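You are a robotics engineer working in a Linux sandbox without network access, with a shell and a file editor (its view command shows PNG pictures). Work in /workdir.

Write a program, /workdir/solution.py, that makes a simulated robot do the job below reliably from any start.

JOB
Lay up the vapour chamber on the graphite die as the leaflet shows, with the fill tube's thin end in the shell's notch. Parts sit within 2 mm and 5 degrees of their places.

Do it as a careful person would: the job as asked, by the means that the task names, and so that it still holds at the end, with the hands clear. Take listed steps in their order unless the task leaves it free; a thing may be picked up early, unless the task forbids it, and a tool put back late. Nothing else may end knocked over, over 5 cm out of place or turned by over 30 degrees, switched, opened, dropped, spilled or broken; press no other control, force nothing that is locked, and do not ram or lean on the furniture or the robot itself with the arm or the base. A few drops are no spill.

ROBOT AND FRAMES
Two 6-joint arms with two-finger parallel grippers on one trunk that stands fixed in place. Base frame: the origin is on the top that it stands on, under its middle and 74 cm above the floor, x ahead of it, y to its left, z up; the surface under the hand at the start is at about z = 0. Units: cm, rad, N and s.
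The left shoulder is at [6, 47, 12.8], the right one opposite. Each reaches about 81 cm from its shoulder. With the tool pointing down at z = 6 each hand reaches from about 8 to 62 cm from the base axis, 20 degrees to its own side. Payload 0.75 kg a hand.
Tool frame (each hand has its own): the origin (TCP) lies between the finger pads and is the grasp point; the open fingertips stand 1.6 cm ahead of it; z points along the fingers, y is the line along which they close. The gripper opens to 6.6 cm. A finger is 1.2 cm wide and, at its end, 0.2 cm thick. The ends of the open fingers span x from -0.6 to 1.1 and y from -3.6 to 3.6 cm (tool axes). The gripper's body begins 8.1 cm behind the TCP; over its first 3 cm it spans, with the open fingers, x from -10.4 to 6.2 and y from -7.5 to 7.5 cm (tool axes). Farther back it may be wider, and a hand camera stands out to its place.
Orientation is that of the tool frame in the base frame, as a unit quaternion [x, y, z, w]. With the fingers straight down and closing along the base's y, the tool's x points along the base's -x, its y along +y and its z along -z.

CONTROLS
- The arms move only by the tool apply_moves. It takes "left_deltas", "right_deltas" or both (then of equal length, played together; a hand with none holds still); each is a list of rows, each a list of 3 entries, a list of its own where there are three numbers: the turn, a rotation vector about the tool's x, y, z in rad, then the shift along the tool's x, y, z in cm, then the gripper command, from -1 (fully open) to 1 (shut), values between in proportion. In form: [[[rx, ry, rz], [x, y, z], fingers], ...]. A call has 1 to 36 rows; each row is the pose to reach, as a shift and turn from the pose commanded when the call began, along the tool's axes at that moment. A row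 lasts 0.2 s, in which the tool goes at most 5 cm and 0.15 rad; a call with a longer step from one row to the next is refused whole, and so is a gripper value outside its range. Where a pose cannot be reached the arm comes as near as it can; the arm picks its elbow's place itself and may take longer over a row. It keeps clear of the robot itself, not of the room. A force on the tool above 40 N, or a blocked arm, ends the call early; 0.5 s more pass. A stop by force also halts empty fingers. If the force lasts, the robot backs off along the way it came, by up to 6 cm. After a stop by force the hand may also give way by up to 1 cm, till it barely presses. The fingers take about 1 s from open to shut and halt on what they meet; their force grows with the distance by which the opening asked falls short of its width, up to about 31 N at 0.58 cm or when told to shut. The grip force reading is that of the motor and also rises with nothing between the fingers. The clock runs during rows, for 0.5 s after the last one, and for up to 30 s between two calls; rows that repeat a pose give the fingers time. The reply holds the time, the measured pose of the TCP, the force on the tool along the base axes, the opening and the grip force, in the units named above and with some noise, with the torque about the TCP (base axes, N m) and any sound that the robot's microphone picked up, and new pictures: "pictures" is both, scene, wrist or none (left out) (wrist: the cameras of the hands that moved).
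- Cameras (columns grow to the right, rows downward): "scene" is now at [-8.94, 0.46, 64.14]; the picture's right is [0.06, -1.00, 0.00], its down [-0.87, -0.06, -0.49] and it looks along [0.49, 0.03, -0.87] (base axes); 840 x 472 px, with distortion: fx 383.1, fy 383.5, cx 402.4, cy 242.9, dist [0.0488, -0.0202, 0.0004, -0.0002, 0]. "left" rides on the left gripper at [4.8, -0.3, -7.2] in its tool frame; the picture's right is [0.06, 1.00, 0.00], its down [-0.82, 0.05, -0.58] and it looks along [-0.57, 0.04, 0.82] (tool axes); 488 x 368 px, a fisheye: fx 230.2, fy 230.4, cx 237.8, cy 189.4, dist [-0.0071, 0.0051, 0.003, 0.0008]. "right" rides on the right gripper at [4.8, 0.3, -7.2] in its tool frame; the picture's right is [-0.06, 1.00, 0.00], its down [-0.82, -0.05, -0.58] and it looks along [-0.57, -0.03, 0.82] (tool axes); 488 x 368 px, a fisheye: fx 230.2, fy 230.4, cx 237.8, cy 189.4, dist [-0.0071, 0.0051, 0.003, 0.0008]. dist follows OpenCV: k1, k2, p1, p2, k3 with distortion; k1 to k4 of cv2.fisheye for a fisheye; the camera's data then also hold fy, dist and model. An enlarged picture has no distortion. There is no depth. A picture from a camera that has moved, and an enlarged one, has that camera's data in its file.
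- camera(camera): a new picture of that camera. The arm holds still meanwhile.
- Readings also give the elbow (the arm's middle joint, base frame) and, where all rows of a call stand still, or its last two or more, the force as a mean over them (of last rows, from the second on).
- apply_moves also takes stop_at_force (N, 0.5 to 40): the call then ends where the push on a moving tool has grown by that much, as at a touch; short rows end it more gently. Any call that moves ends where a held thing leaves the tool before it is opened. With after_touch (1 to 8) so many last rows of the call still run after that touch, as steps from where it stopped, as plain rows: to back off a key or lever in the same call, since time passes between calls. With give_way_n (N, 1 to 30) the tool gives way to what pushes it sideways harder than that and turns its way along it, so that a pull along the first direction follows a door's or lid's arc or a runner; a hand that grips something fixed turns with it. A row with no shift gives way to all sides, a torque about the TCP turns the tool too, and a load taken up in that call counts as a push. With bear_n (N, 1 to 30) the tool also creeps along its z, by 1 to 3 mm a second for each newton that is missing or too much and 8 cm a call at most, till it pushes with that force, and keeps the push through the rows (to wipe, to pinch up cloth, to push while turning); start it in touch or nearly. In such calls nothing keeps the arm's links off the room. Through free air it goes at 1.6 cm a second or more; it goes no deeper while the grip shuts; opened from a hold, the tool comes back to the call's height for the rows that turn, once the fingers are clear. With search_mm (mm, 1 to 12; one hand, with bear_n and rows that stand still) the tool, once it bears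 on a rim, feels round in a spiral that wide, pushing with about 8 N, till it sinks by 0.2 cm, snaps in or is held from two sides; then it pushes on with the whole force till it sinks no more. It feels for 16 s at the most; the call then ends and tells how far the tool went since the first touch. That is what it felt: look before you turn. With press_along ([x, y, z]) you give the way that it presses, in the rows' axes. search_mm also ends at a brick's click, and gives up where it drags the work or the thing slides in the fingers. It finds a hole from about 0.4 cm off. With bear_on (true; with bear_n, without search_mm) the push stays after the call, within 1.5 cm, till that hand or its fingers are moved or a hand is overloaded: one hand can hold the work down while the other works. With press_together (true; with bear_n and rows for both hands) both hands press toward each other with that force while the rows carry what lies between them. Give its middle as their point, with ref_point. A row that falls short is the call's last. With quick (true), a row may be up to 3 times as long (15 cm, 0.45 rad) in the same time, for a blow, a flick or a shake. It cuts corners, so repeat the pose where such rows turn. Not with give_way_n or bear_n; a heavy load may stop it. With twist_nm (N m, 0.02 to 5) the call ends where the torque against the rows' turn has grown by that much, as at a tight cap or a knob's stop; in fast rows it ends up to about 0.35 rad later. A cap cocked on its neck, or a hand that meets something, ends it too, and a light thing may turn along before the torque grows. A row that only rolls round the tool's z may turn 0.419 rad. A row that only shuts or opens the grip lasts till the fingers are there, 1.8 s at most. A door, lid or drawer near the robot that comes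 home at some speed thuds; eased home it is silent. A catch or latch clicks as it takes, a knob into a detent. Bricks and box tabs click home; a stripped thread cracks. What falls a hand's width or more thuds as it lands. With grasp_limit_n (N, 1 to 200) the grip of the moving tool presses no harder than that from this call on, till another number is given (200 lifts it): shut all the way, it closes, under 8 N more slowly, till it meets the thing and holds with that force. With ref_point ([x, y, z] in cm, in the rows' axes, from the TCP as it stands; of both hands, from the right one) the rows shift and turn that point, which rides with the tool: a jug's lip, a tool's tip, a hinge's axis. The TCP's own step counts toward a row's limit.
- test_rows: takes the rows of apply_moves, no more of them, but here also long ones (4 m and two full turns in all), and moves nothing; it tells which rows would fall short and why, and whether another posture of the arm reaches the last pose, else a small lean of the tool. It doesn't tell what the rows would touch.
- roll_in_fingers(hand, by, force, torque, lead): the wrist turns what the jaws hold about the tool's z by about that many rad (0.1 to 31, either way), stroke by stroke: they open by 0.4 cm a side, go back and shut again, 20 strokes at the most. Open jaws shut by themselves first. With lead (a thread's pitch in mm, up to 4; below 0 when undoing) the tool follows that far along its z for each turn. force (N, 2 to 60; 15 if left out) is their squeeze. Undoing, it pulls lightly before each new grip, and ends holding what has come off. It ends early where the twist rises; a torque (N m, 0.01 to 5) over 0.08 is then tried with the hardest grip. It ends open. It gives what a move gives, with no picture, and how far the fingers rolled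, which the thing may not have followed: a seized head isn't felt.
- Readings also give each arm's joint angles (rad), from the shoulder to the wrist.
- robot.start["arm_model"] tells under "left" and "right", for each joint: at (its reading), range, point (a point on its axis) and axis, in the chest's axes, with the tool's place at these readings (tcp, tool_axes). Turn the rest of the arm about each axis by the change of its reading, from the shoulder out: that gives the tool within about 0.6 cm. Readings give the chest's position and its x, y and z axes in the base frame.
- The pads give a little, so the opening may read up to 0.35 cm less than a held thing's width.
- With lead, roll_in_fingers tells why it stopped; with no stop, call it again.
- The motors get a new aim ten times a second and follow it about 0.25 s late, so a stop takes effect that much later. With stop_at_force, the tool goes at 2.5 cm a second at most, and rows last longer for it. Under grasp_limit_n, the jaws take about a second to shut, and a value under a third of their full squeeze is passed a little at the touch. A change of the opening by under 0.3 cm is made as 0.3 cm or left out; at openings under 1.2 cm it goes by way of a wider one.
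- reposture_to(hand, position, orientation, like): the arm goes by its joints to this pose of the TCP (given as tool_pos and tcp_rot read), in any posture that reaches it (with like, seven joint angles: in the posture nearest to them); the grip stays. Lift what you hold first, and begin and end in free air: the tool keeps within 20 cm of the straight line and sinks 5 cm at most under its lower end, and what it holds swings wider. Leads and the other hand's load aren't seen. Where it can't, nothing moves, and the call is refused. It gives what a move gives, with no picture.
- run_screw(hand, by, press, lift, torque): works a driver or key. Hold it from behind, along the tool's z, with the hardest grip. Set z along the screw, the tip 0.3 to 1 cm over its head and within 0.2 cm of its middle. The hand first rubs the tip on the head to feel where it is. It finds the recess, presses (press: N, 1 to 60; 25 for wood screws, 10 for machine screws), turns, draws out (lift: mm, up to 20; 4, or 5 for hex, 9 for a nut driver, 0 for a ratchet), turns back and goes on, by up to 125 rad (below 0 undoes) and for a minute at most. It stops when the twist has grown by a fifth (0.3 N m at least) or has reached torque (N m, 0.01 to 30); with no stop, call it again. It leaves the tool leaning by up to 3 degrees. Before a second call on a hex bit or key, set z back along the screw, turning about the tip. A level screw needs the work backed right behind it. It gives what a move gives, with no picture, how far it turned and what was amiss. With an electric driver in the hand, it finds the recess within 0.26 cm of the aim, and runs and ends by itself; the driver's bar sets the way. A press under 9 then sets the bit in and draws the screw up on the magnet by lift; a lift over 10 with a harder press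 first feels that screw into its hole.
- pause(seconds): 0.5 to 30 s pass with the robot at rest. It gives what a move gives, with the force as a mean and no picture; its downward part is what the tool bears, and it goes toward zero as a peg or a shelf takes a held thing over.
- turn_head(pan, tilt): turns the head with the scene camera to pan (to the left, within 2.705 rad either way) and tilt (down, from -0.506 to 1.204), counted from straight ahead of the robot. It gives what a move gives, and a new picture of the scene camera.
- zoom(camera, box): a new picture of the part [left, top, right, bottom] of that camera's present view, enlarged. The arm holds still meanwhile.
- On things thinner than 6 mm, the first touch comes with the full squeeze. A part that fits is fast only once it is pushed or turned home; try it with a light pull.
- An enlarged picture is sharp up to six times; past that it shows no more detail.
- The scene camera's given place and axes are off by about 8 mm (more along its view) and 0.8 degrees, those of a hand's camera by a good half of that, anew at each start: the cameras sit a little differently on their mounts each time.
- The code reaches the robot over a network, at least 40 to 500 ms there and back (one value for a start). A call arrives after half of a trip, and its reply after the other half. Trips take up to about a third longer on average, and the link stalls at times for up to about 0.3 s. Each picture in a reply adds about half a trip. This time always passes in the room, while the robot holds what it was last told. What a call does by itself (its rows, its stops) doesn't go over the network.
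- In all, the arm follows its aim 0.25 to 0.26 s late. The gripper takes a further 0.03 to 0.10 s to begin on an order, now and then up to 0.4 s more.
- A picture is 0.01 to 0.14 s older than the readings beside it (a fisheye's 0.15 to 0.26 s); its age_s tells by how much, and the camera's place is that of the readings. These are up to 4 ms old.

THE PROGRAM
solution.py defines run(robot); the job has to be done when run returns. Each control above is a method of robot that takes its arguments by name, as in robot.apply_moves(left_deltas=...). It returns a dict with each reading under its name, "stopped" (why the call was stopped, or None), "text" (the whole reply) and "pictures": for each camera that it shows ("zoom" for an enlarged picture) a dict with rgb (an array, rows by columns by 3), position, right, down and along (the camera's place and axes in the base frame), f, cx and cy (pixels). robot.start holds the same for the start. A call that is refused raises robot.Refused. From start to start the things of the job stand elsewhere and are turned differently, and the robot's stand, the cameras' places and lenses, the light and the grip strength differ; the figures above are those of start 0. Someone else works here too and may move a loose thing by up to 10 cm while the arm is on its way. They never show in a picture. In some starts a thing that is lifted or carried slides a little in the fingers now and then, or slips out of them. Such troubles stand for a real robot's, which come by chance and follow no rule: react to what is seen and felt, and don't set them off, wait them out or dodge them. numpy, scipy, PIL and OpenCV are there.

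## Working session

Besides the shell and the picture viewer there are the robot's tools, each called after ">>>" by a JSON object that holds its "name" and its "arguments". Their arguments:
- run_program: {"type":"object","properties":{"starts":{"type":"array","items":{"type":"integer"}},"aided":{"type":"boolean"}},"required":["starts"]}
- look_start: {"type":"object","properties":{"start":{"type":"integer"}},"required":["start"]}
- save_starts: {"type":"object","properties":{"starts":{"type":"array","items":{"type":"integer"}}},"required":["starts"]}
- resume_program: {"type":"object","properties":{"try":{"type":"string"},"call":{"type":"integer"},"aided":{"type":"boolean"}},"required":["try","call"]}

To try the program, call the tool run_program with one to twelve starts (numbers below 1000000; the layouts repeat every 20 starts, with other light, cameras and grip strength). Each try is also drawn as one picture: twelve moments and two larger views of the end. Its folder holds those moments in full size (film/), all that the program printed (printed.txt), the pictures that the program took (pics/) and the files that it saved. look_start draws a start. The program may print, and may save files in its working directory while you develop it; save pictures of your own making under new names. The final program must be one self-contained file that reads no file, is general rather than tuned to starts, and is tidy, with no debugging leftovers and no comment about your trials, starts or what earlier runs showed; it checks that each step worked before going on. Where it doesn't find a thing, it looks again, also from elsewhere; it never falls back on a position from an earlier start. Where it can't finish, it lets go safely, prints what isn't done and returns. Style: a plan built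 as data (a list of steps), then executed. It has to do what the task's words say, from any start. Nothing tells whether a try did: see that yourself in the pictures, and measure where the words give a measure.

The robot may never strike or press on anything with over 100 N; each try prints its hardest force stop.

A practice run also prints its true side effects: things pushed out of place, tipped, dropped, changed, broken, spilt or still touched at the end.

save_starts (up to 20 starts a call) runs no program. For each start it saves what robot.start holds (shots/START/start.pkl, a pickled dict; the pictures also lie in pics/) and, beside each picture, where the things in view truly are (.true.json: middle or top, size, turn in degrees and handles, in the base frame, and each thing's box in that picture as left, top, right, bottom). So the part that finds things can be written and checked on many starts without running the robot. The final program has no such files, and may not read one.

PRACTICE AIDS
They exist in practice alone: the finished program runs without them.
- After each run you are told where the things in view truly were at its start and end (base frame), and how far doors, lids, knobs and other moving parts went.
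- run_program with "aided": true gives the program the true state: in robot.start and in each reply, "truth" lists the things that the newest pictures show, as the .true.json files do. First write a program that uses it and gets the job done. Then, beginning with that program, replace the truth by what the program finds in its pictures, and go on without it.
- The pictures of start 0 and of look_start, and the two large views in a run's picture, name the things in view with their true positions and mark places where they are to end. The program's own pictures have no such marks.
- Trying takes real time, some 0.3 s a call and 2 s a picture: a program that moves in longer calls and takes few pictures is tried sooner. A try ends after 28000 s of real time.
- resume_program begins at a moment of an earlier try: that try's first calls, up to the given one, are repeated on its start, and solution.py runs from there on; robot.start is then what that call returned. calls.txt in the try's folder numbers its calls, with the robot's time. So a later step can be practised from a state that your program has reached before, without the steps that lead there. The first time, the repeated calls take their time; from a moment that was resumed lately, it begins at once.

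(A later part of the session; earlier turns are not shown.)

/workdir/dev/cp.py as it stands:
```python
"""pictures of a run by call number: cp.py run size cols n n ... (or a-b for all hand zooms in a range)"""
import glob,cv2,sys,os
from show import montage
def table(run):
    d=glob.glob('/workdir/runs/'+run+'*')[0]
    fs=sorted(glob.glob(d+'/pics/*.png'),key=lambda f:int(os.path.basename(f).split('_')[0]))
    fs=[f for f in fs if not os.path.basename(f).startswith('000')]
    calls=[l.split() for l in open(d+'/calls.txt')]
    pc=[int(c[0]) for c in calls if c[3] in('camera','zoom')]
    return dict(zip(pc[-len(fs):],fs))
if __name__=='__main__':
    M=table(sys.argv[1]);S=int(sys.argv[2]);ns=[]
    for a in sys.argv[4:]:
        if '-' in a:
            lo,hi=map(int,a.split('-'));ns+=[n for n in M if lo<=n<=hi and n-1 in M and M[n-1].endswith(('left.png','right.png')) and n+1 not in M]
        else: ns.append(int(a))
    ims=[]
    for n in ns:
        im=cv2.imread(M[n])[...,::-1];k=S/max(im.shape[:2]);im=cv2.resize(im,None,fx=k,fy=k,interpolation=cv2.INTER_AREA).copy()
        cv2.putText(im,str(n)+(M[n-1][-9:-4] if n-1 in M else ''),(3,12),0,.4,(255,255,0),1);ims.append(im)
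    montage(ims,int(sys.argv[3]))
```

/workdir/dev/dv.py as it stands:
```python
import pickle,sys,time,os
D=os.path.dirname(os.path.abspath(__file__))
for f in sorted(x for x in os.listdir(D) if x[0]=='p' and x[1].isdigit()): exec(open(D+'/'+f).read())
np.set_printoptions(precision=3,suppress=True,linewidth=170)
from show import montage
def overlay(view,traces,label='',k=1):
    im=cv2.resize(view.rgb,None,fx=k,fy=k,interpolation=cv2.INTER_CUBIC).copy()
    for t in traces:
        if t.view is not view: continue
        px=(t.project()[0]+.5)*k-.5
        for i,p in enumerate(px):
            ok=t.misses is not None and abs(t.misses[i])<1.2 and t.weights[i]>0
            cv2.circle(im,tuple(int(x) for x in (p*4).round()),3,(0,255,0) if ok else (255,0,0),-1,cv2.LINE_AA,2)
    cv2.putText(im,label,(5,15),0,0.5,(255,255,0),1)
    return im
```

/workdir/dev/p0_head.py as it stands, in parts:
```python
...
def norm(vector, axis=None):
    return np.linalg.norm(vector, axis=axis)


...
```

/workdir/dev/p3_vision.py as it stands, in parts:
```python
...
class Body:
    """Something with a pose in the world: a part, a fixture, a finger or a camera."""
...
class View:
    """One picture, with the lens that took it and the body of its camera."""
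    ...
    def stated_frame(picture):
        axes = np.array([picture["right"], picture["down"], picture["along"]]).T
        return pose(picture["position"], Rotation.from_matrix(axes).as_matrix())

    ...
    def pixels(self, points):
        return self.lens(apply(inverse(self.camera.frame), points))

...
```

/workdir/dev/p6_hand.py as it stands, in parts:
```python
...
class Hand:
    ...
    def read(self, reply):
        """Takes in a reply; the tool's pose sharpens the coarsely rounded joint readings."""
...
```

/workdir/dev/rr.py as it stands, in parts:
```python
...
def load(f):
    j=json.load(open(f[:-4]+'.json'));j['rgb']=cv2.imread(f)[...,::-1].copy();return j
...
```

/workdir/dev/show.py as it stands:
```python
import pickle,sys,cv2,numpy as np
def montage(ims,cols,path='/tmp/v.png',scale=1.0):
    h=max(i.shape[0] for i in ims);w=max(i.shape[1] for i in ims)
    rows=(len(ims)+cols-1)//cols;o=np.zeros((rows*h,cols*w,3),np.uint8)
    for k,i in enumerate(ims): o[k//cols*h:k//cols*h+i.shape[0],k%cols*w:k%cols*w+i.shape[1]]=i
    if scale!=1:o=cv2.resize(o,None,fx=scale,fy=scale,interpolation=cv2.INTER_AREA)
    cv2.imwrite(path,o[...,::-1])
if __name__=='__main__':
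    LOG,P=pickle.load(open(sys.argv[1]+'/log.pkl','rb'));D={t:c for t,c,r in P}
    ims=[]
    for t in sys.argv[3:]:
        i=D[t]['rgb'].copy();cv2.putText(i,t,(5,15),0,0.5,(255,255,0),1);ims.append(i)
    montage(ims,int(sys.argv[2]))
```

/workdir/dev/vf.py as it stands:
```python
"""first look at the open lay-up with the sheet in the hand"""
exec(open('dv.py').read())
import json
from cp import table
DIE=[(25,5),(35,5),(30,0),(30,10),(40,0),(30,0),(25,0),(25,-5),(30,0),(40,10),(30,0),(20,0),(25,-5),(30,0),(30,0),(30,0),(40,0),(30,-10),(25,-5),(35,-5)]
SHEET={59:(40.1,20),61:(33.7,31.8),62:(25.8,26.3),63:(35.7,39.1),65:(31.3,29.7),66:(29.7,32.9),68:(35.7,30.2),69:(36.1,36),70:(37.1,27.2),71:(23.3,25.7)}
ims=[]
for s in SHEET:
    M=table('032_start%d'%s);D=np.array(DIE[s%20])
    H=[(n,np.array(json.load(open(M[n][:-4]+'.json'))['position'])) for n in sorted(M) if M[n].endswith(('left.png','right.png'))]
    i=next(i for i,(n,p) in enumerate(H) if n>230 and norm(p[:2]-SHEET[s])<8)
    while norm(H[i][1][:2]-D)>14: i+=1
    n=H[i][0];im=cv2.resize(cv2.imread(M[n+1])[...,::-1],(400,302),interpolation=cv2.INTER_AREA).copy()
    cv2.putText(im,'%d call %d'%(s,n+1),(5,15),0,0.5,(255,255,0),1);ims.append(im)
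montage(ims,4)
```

View /tmp/v.png

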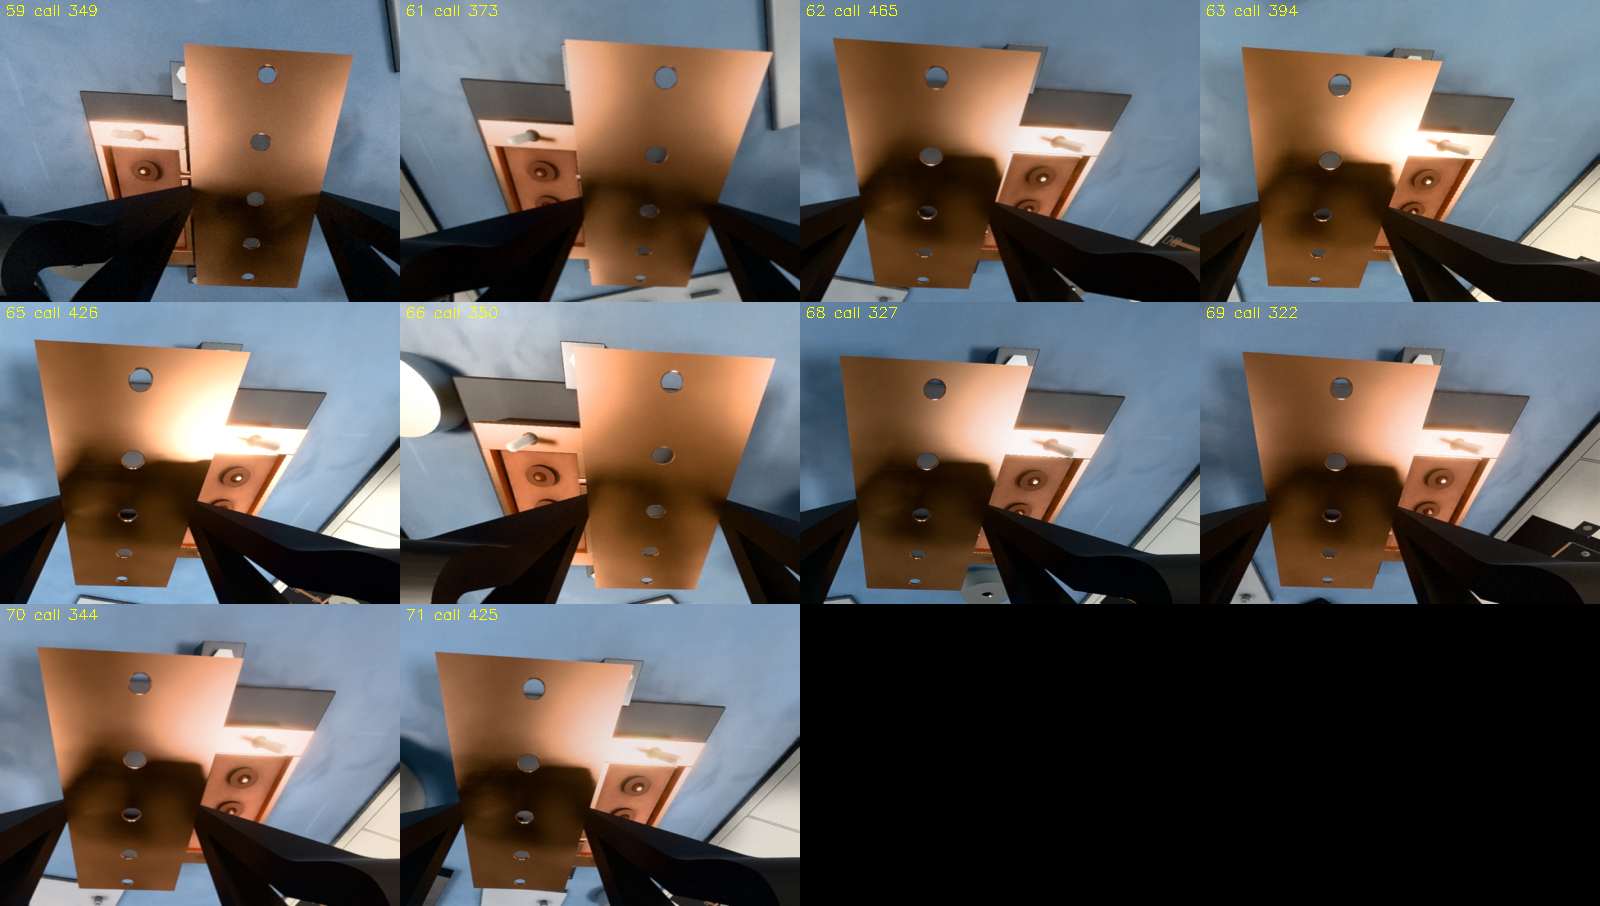

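```bash
cd /workdir/dev; export OMP_NUM_THREADS=1 OPENBLAS_NUM_THREADS=1; rm -f /tmp/v.png; python3 - <<'E'
s=open('vf.py').read()
a=s.index("    while norm(H[i][1][:2]-D)>14");b=s.index("    cv2.putText")
s=s[:a]+'''    while norm(H[i][1][:2]-D)>14: i-=1
    n=H[i][0];j=json.load(open(M[n][:-4]+'.json'));j['rgb']=cv2.imread(M[n])[...,::-1].copy();v=View(j,Body('c',None,View.stated_frame(j)))
    px=v.pixels(np.array([(D[0]+x,D[1]+y,4) for x in (-9,4) for y in (-7.5,7.5)]));lo=px.min(0).clip(0).astype(int);hi=px.max(0).astype(int)
    im=j['rgb'][lo[1]:hi[1],lo[0]:hi[0]];k=380/max(im.shape[:2]);im=cv2.resize(im,None,fx=k,fy=k,interpolation=cv2.INTER_CUBIC).copy();n-=1
'''+s[b:]
open('vf2.py','w').write(s)
E
python3 vf2.py
```

```text
(no output)
```

View /tmp/v.png

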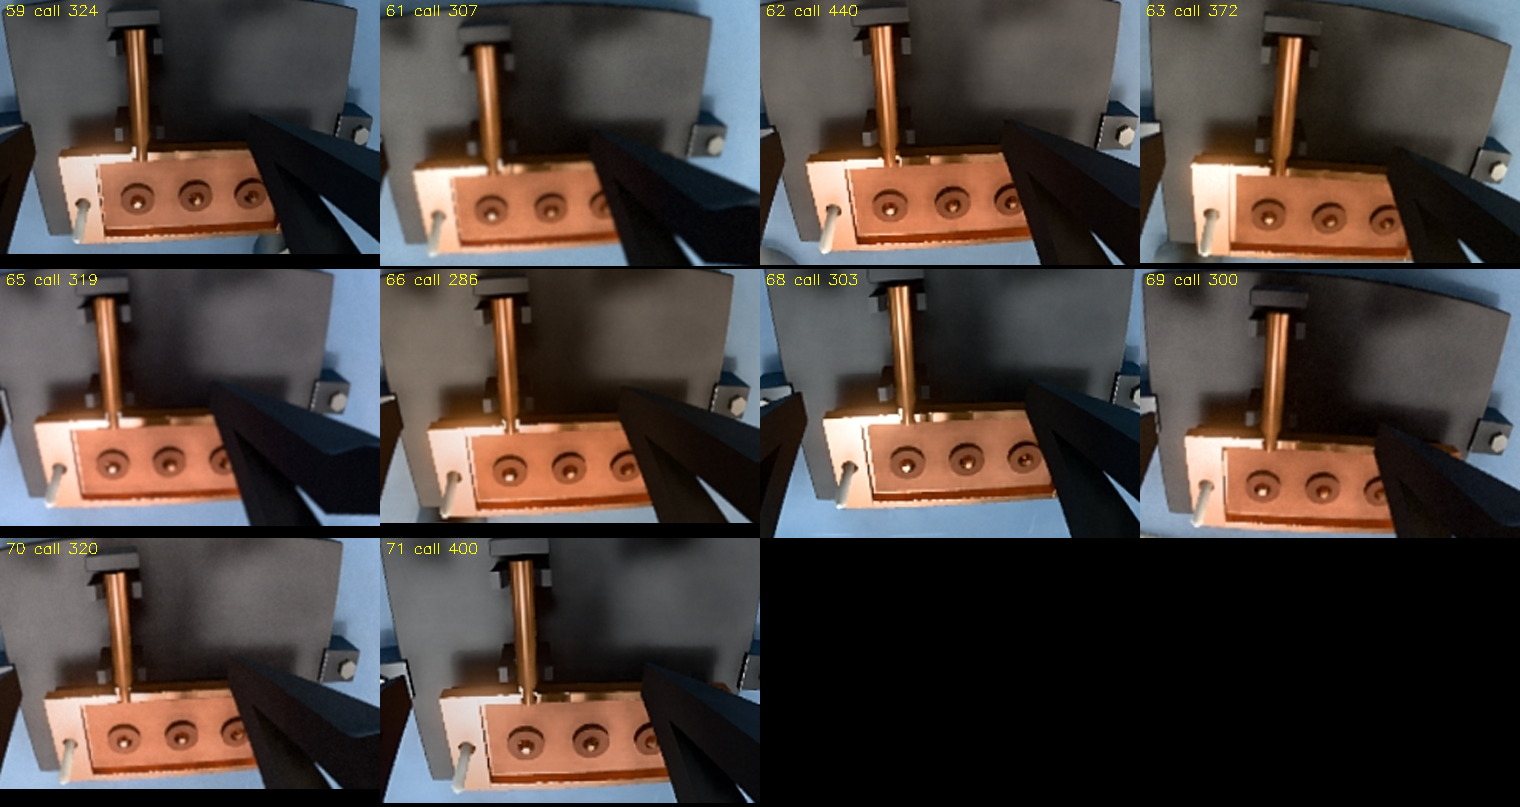

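```bash
cd /workdir/dev; export OMP_NUM_THREADS=1 OPENBLAS_NUM_THREADS=1; rm -f /tmp/v.png; python3 - <<'E'
import glob,cv2,numpy as np
from show import montage
from cp import table
ims=[]
def add(f,label,w,h):
    im=cv2.resize(cv2.imread(f)[...,::-1],(w,h),interpolation=cv2.INTER_AREA).copy();cv2.putText(im,label,(5,15),0,0.5,(255,255,0),1);ims.append(im)
for d in sorted(glob.glob('../runs/032_*')): add(sorted(glob.glob(d+'/film/*.png'))[-1],d[-2:]+' end',380,214)
montage(ims,4);import shutil;shutil.copy('/tmp/v.png','/tmp/ends.png');ims.clear()
for s in (63,71):
    M=table('032_start%d'%s)
    for n in [n for n in sorted(M) if M[n].endswith('scene.png') and n>50]:
        k=[m for m in sorted(M) if m<n and M[m].endswith(('left.png','right.png'))]
        for m in k[-3:]: add(M[m+1],'%d call %d'%(s,m+1),330,249)
montage(ims,3)
E
```

```text
(no output)
```

View /tmp/ends.png

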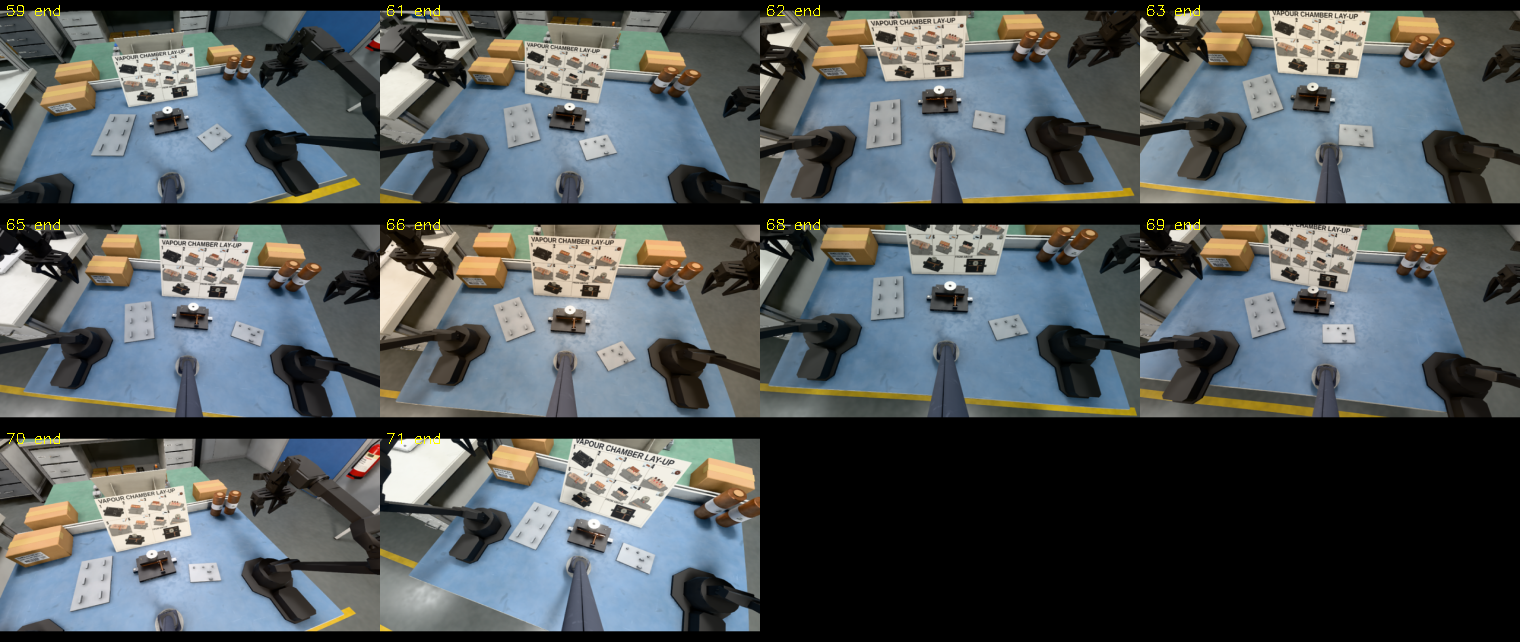

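View /tmp/v.png

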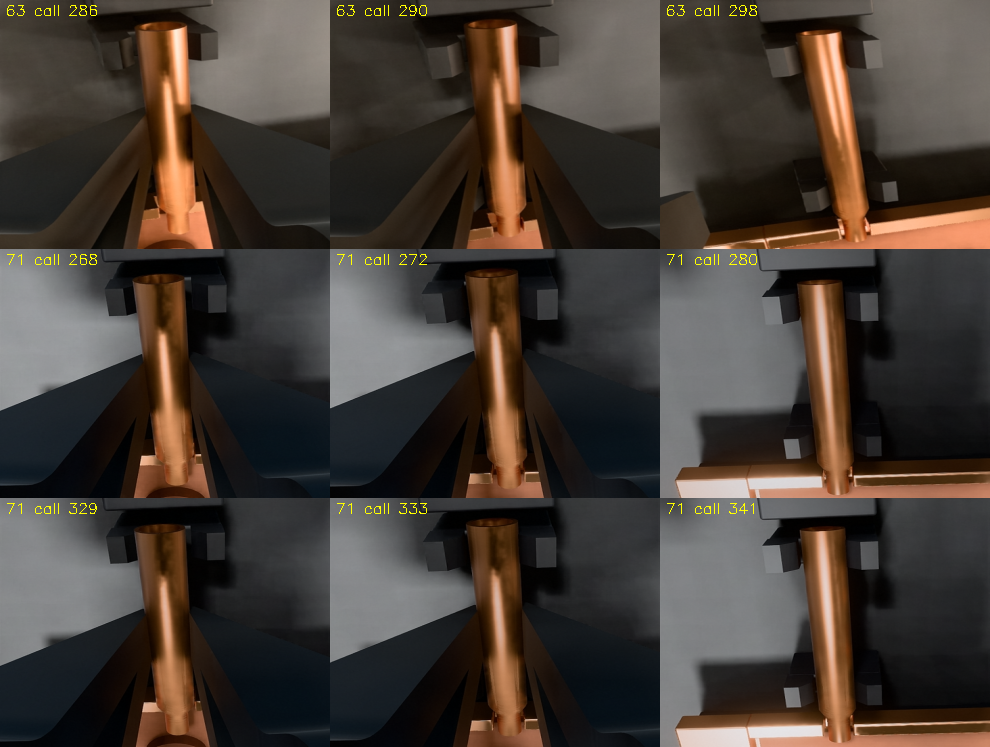

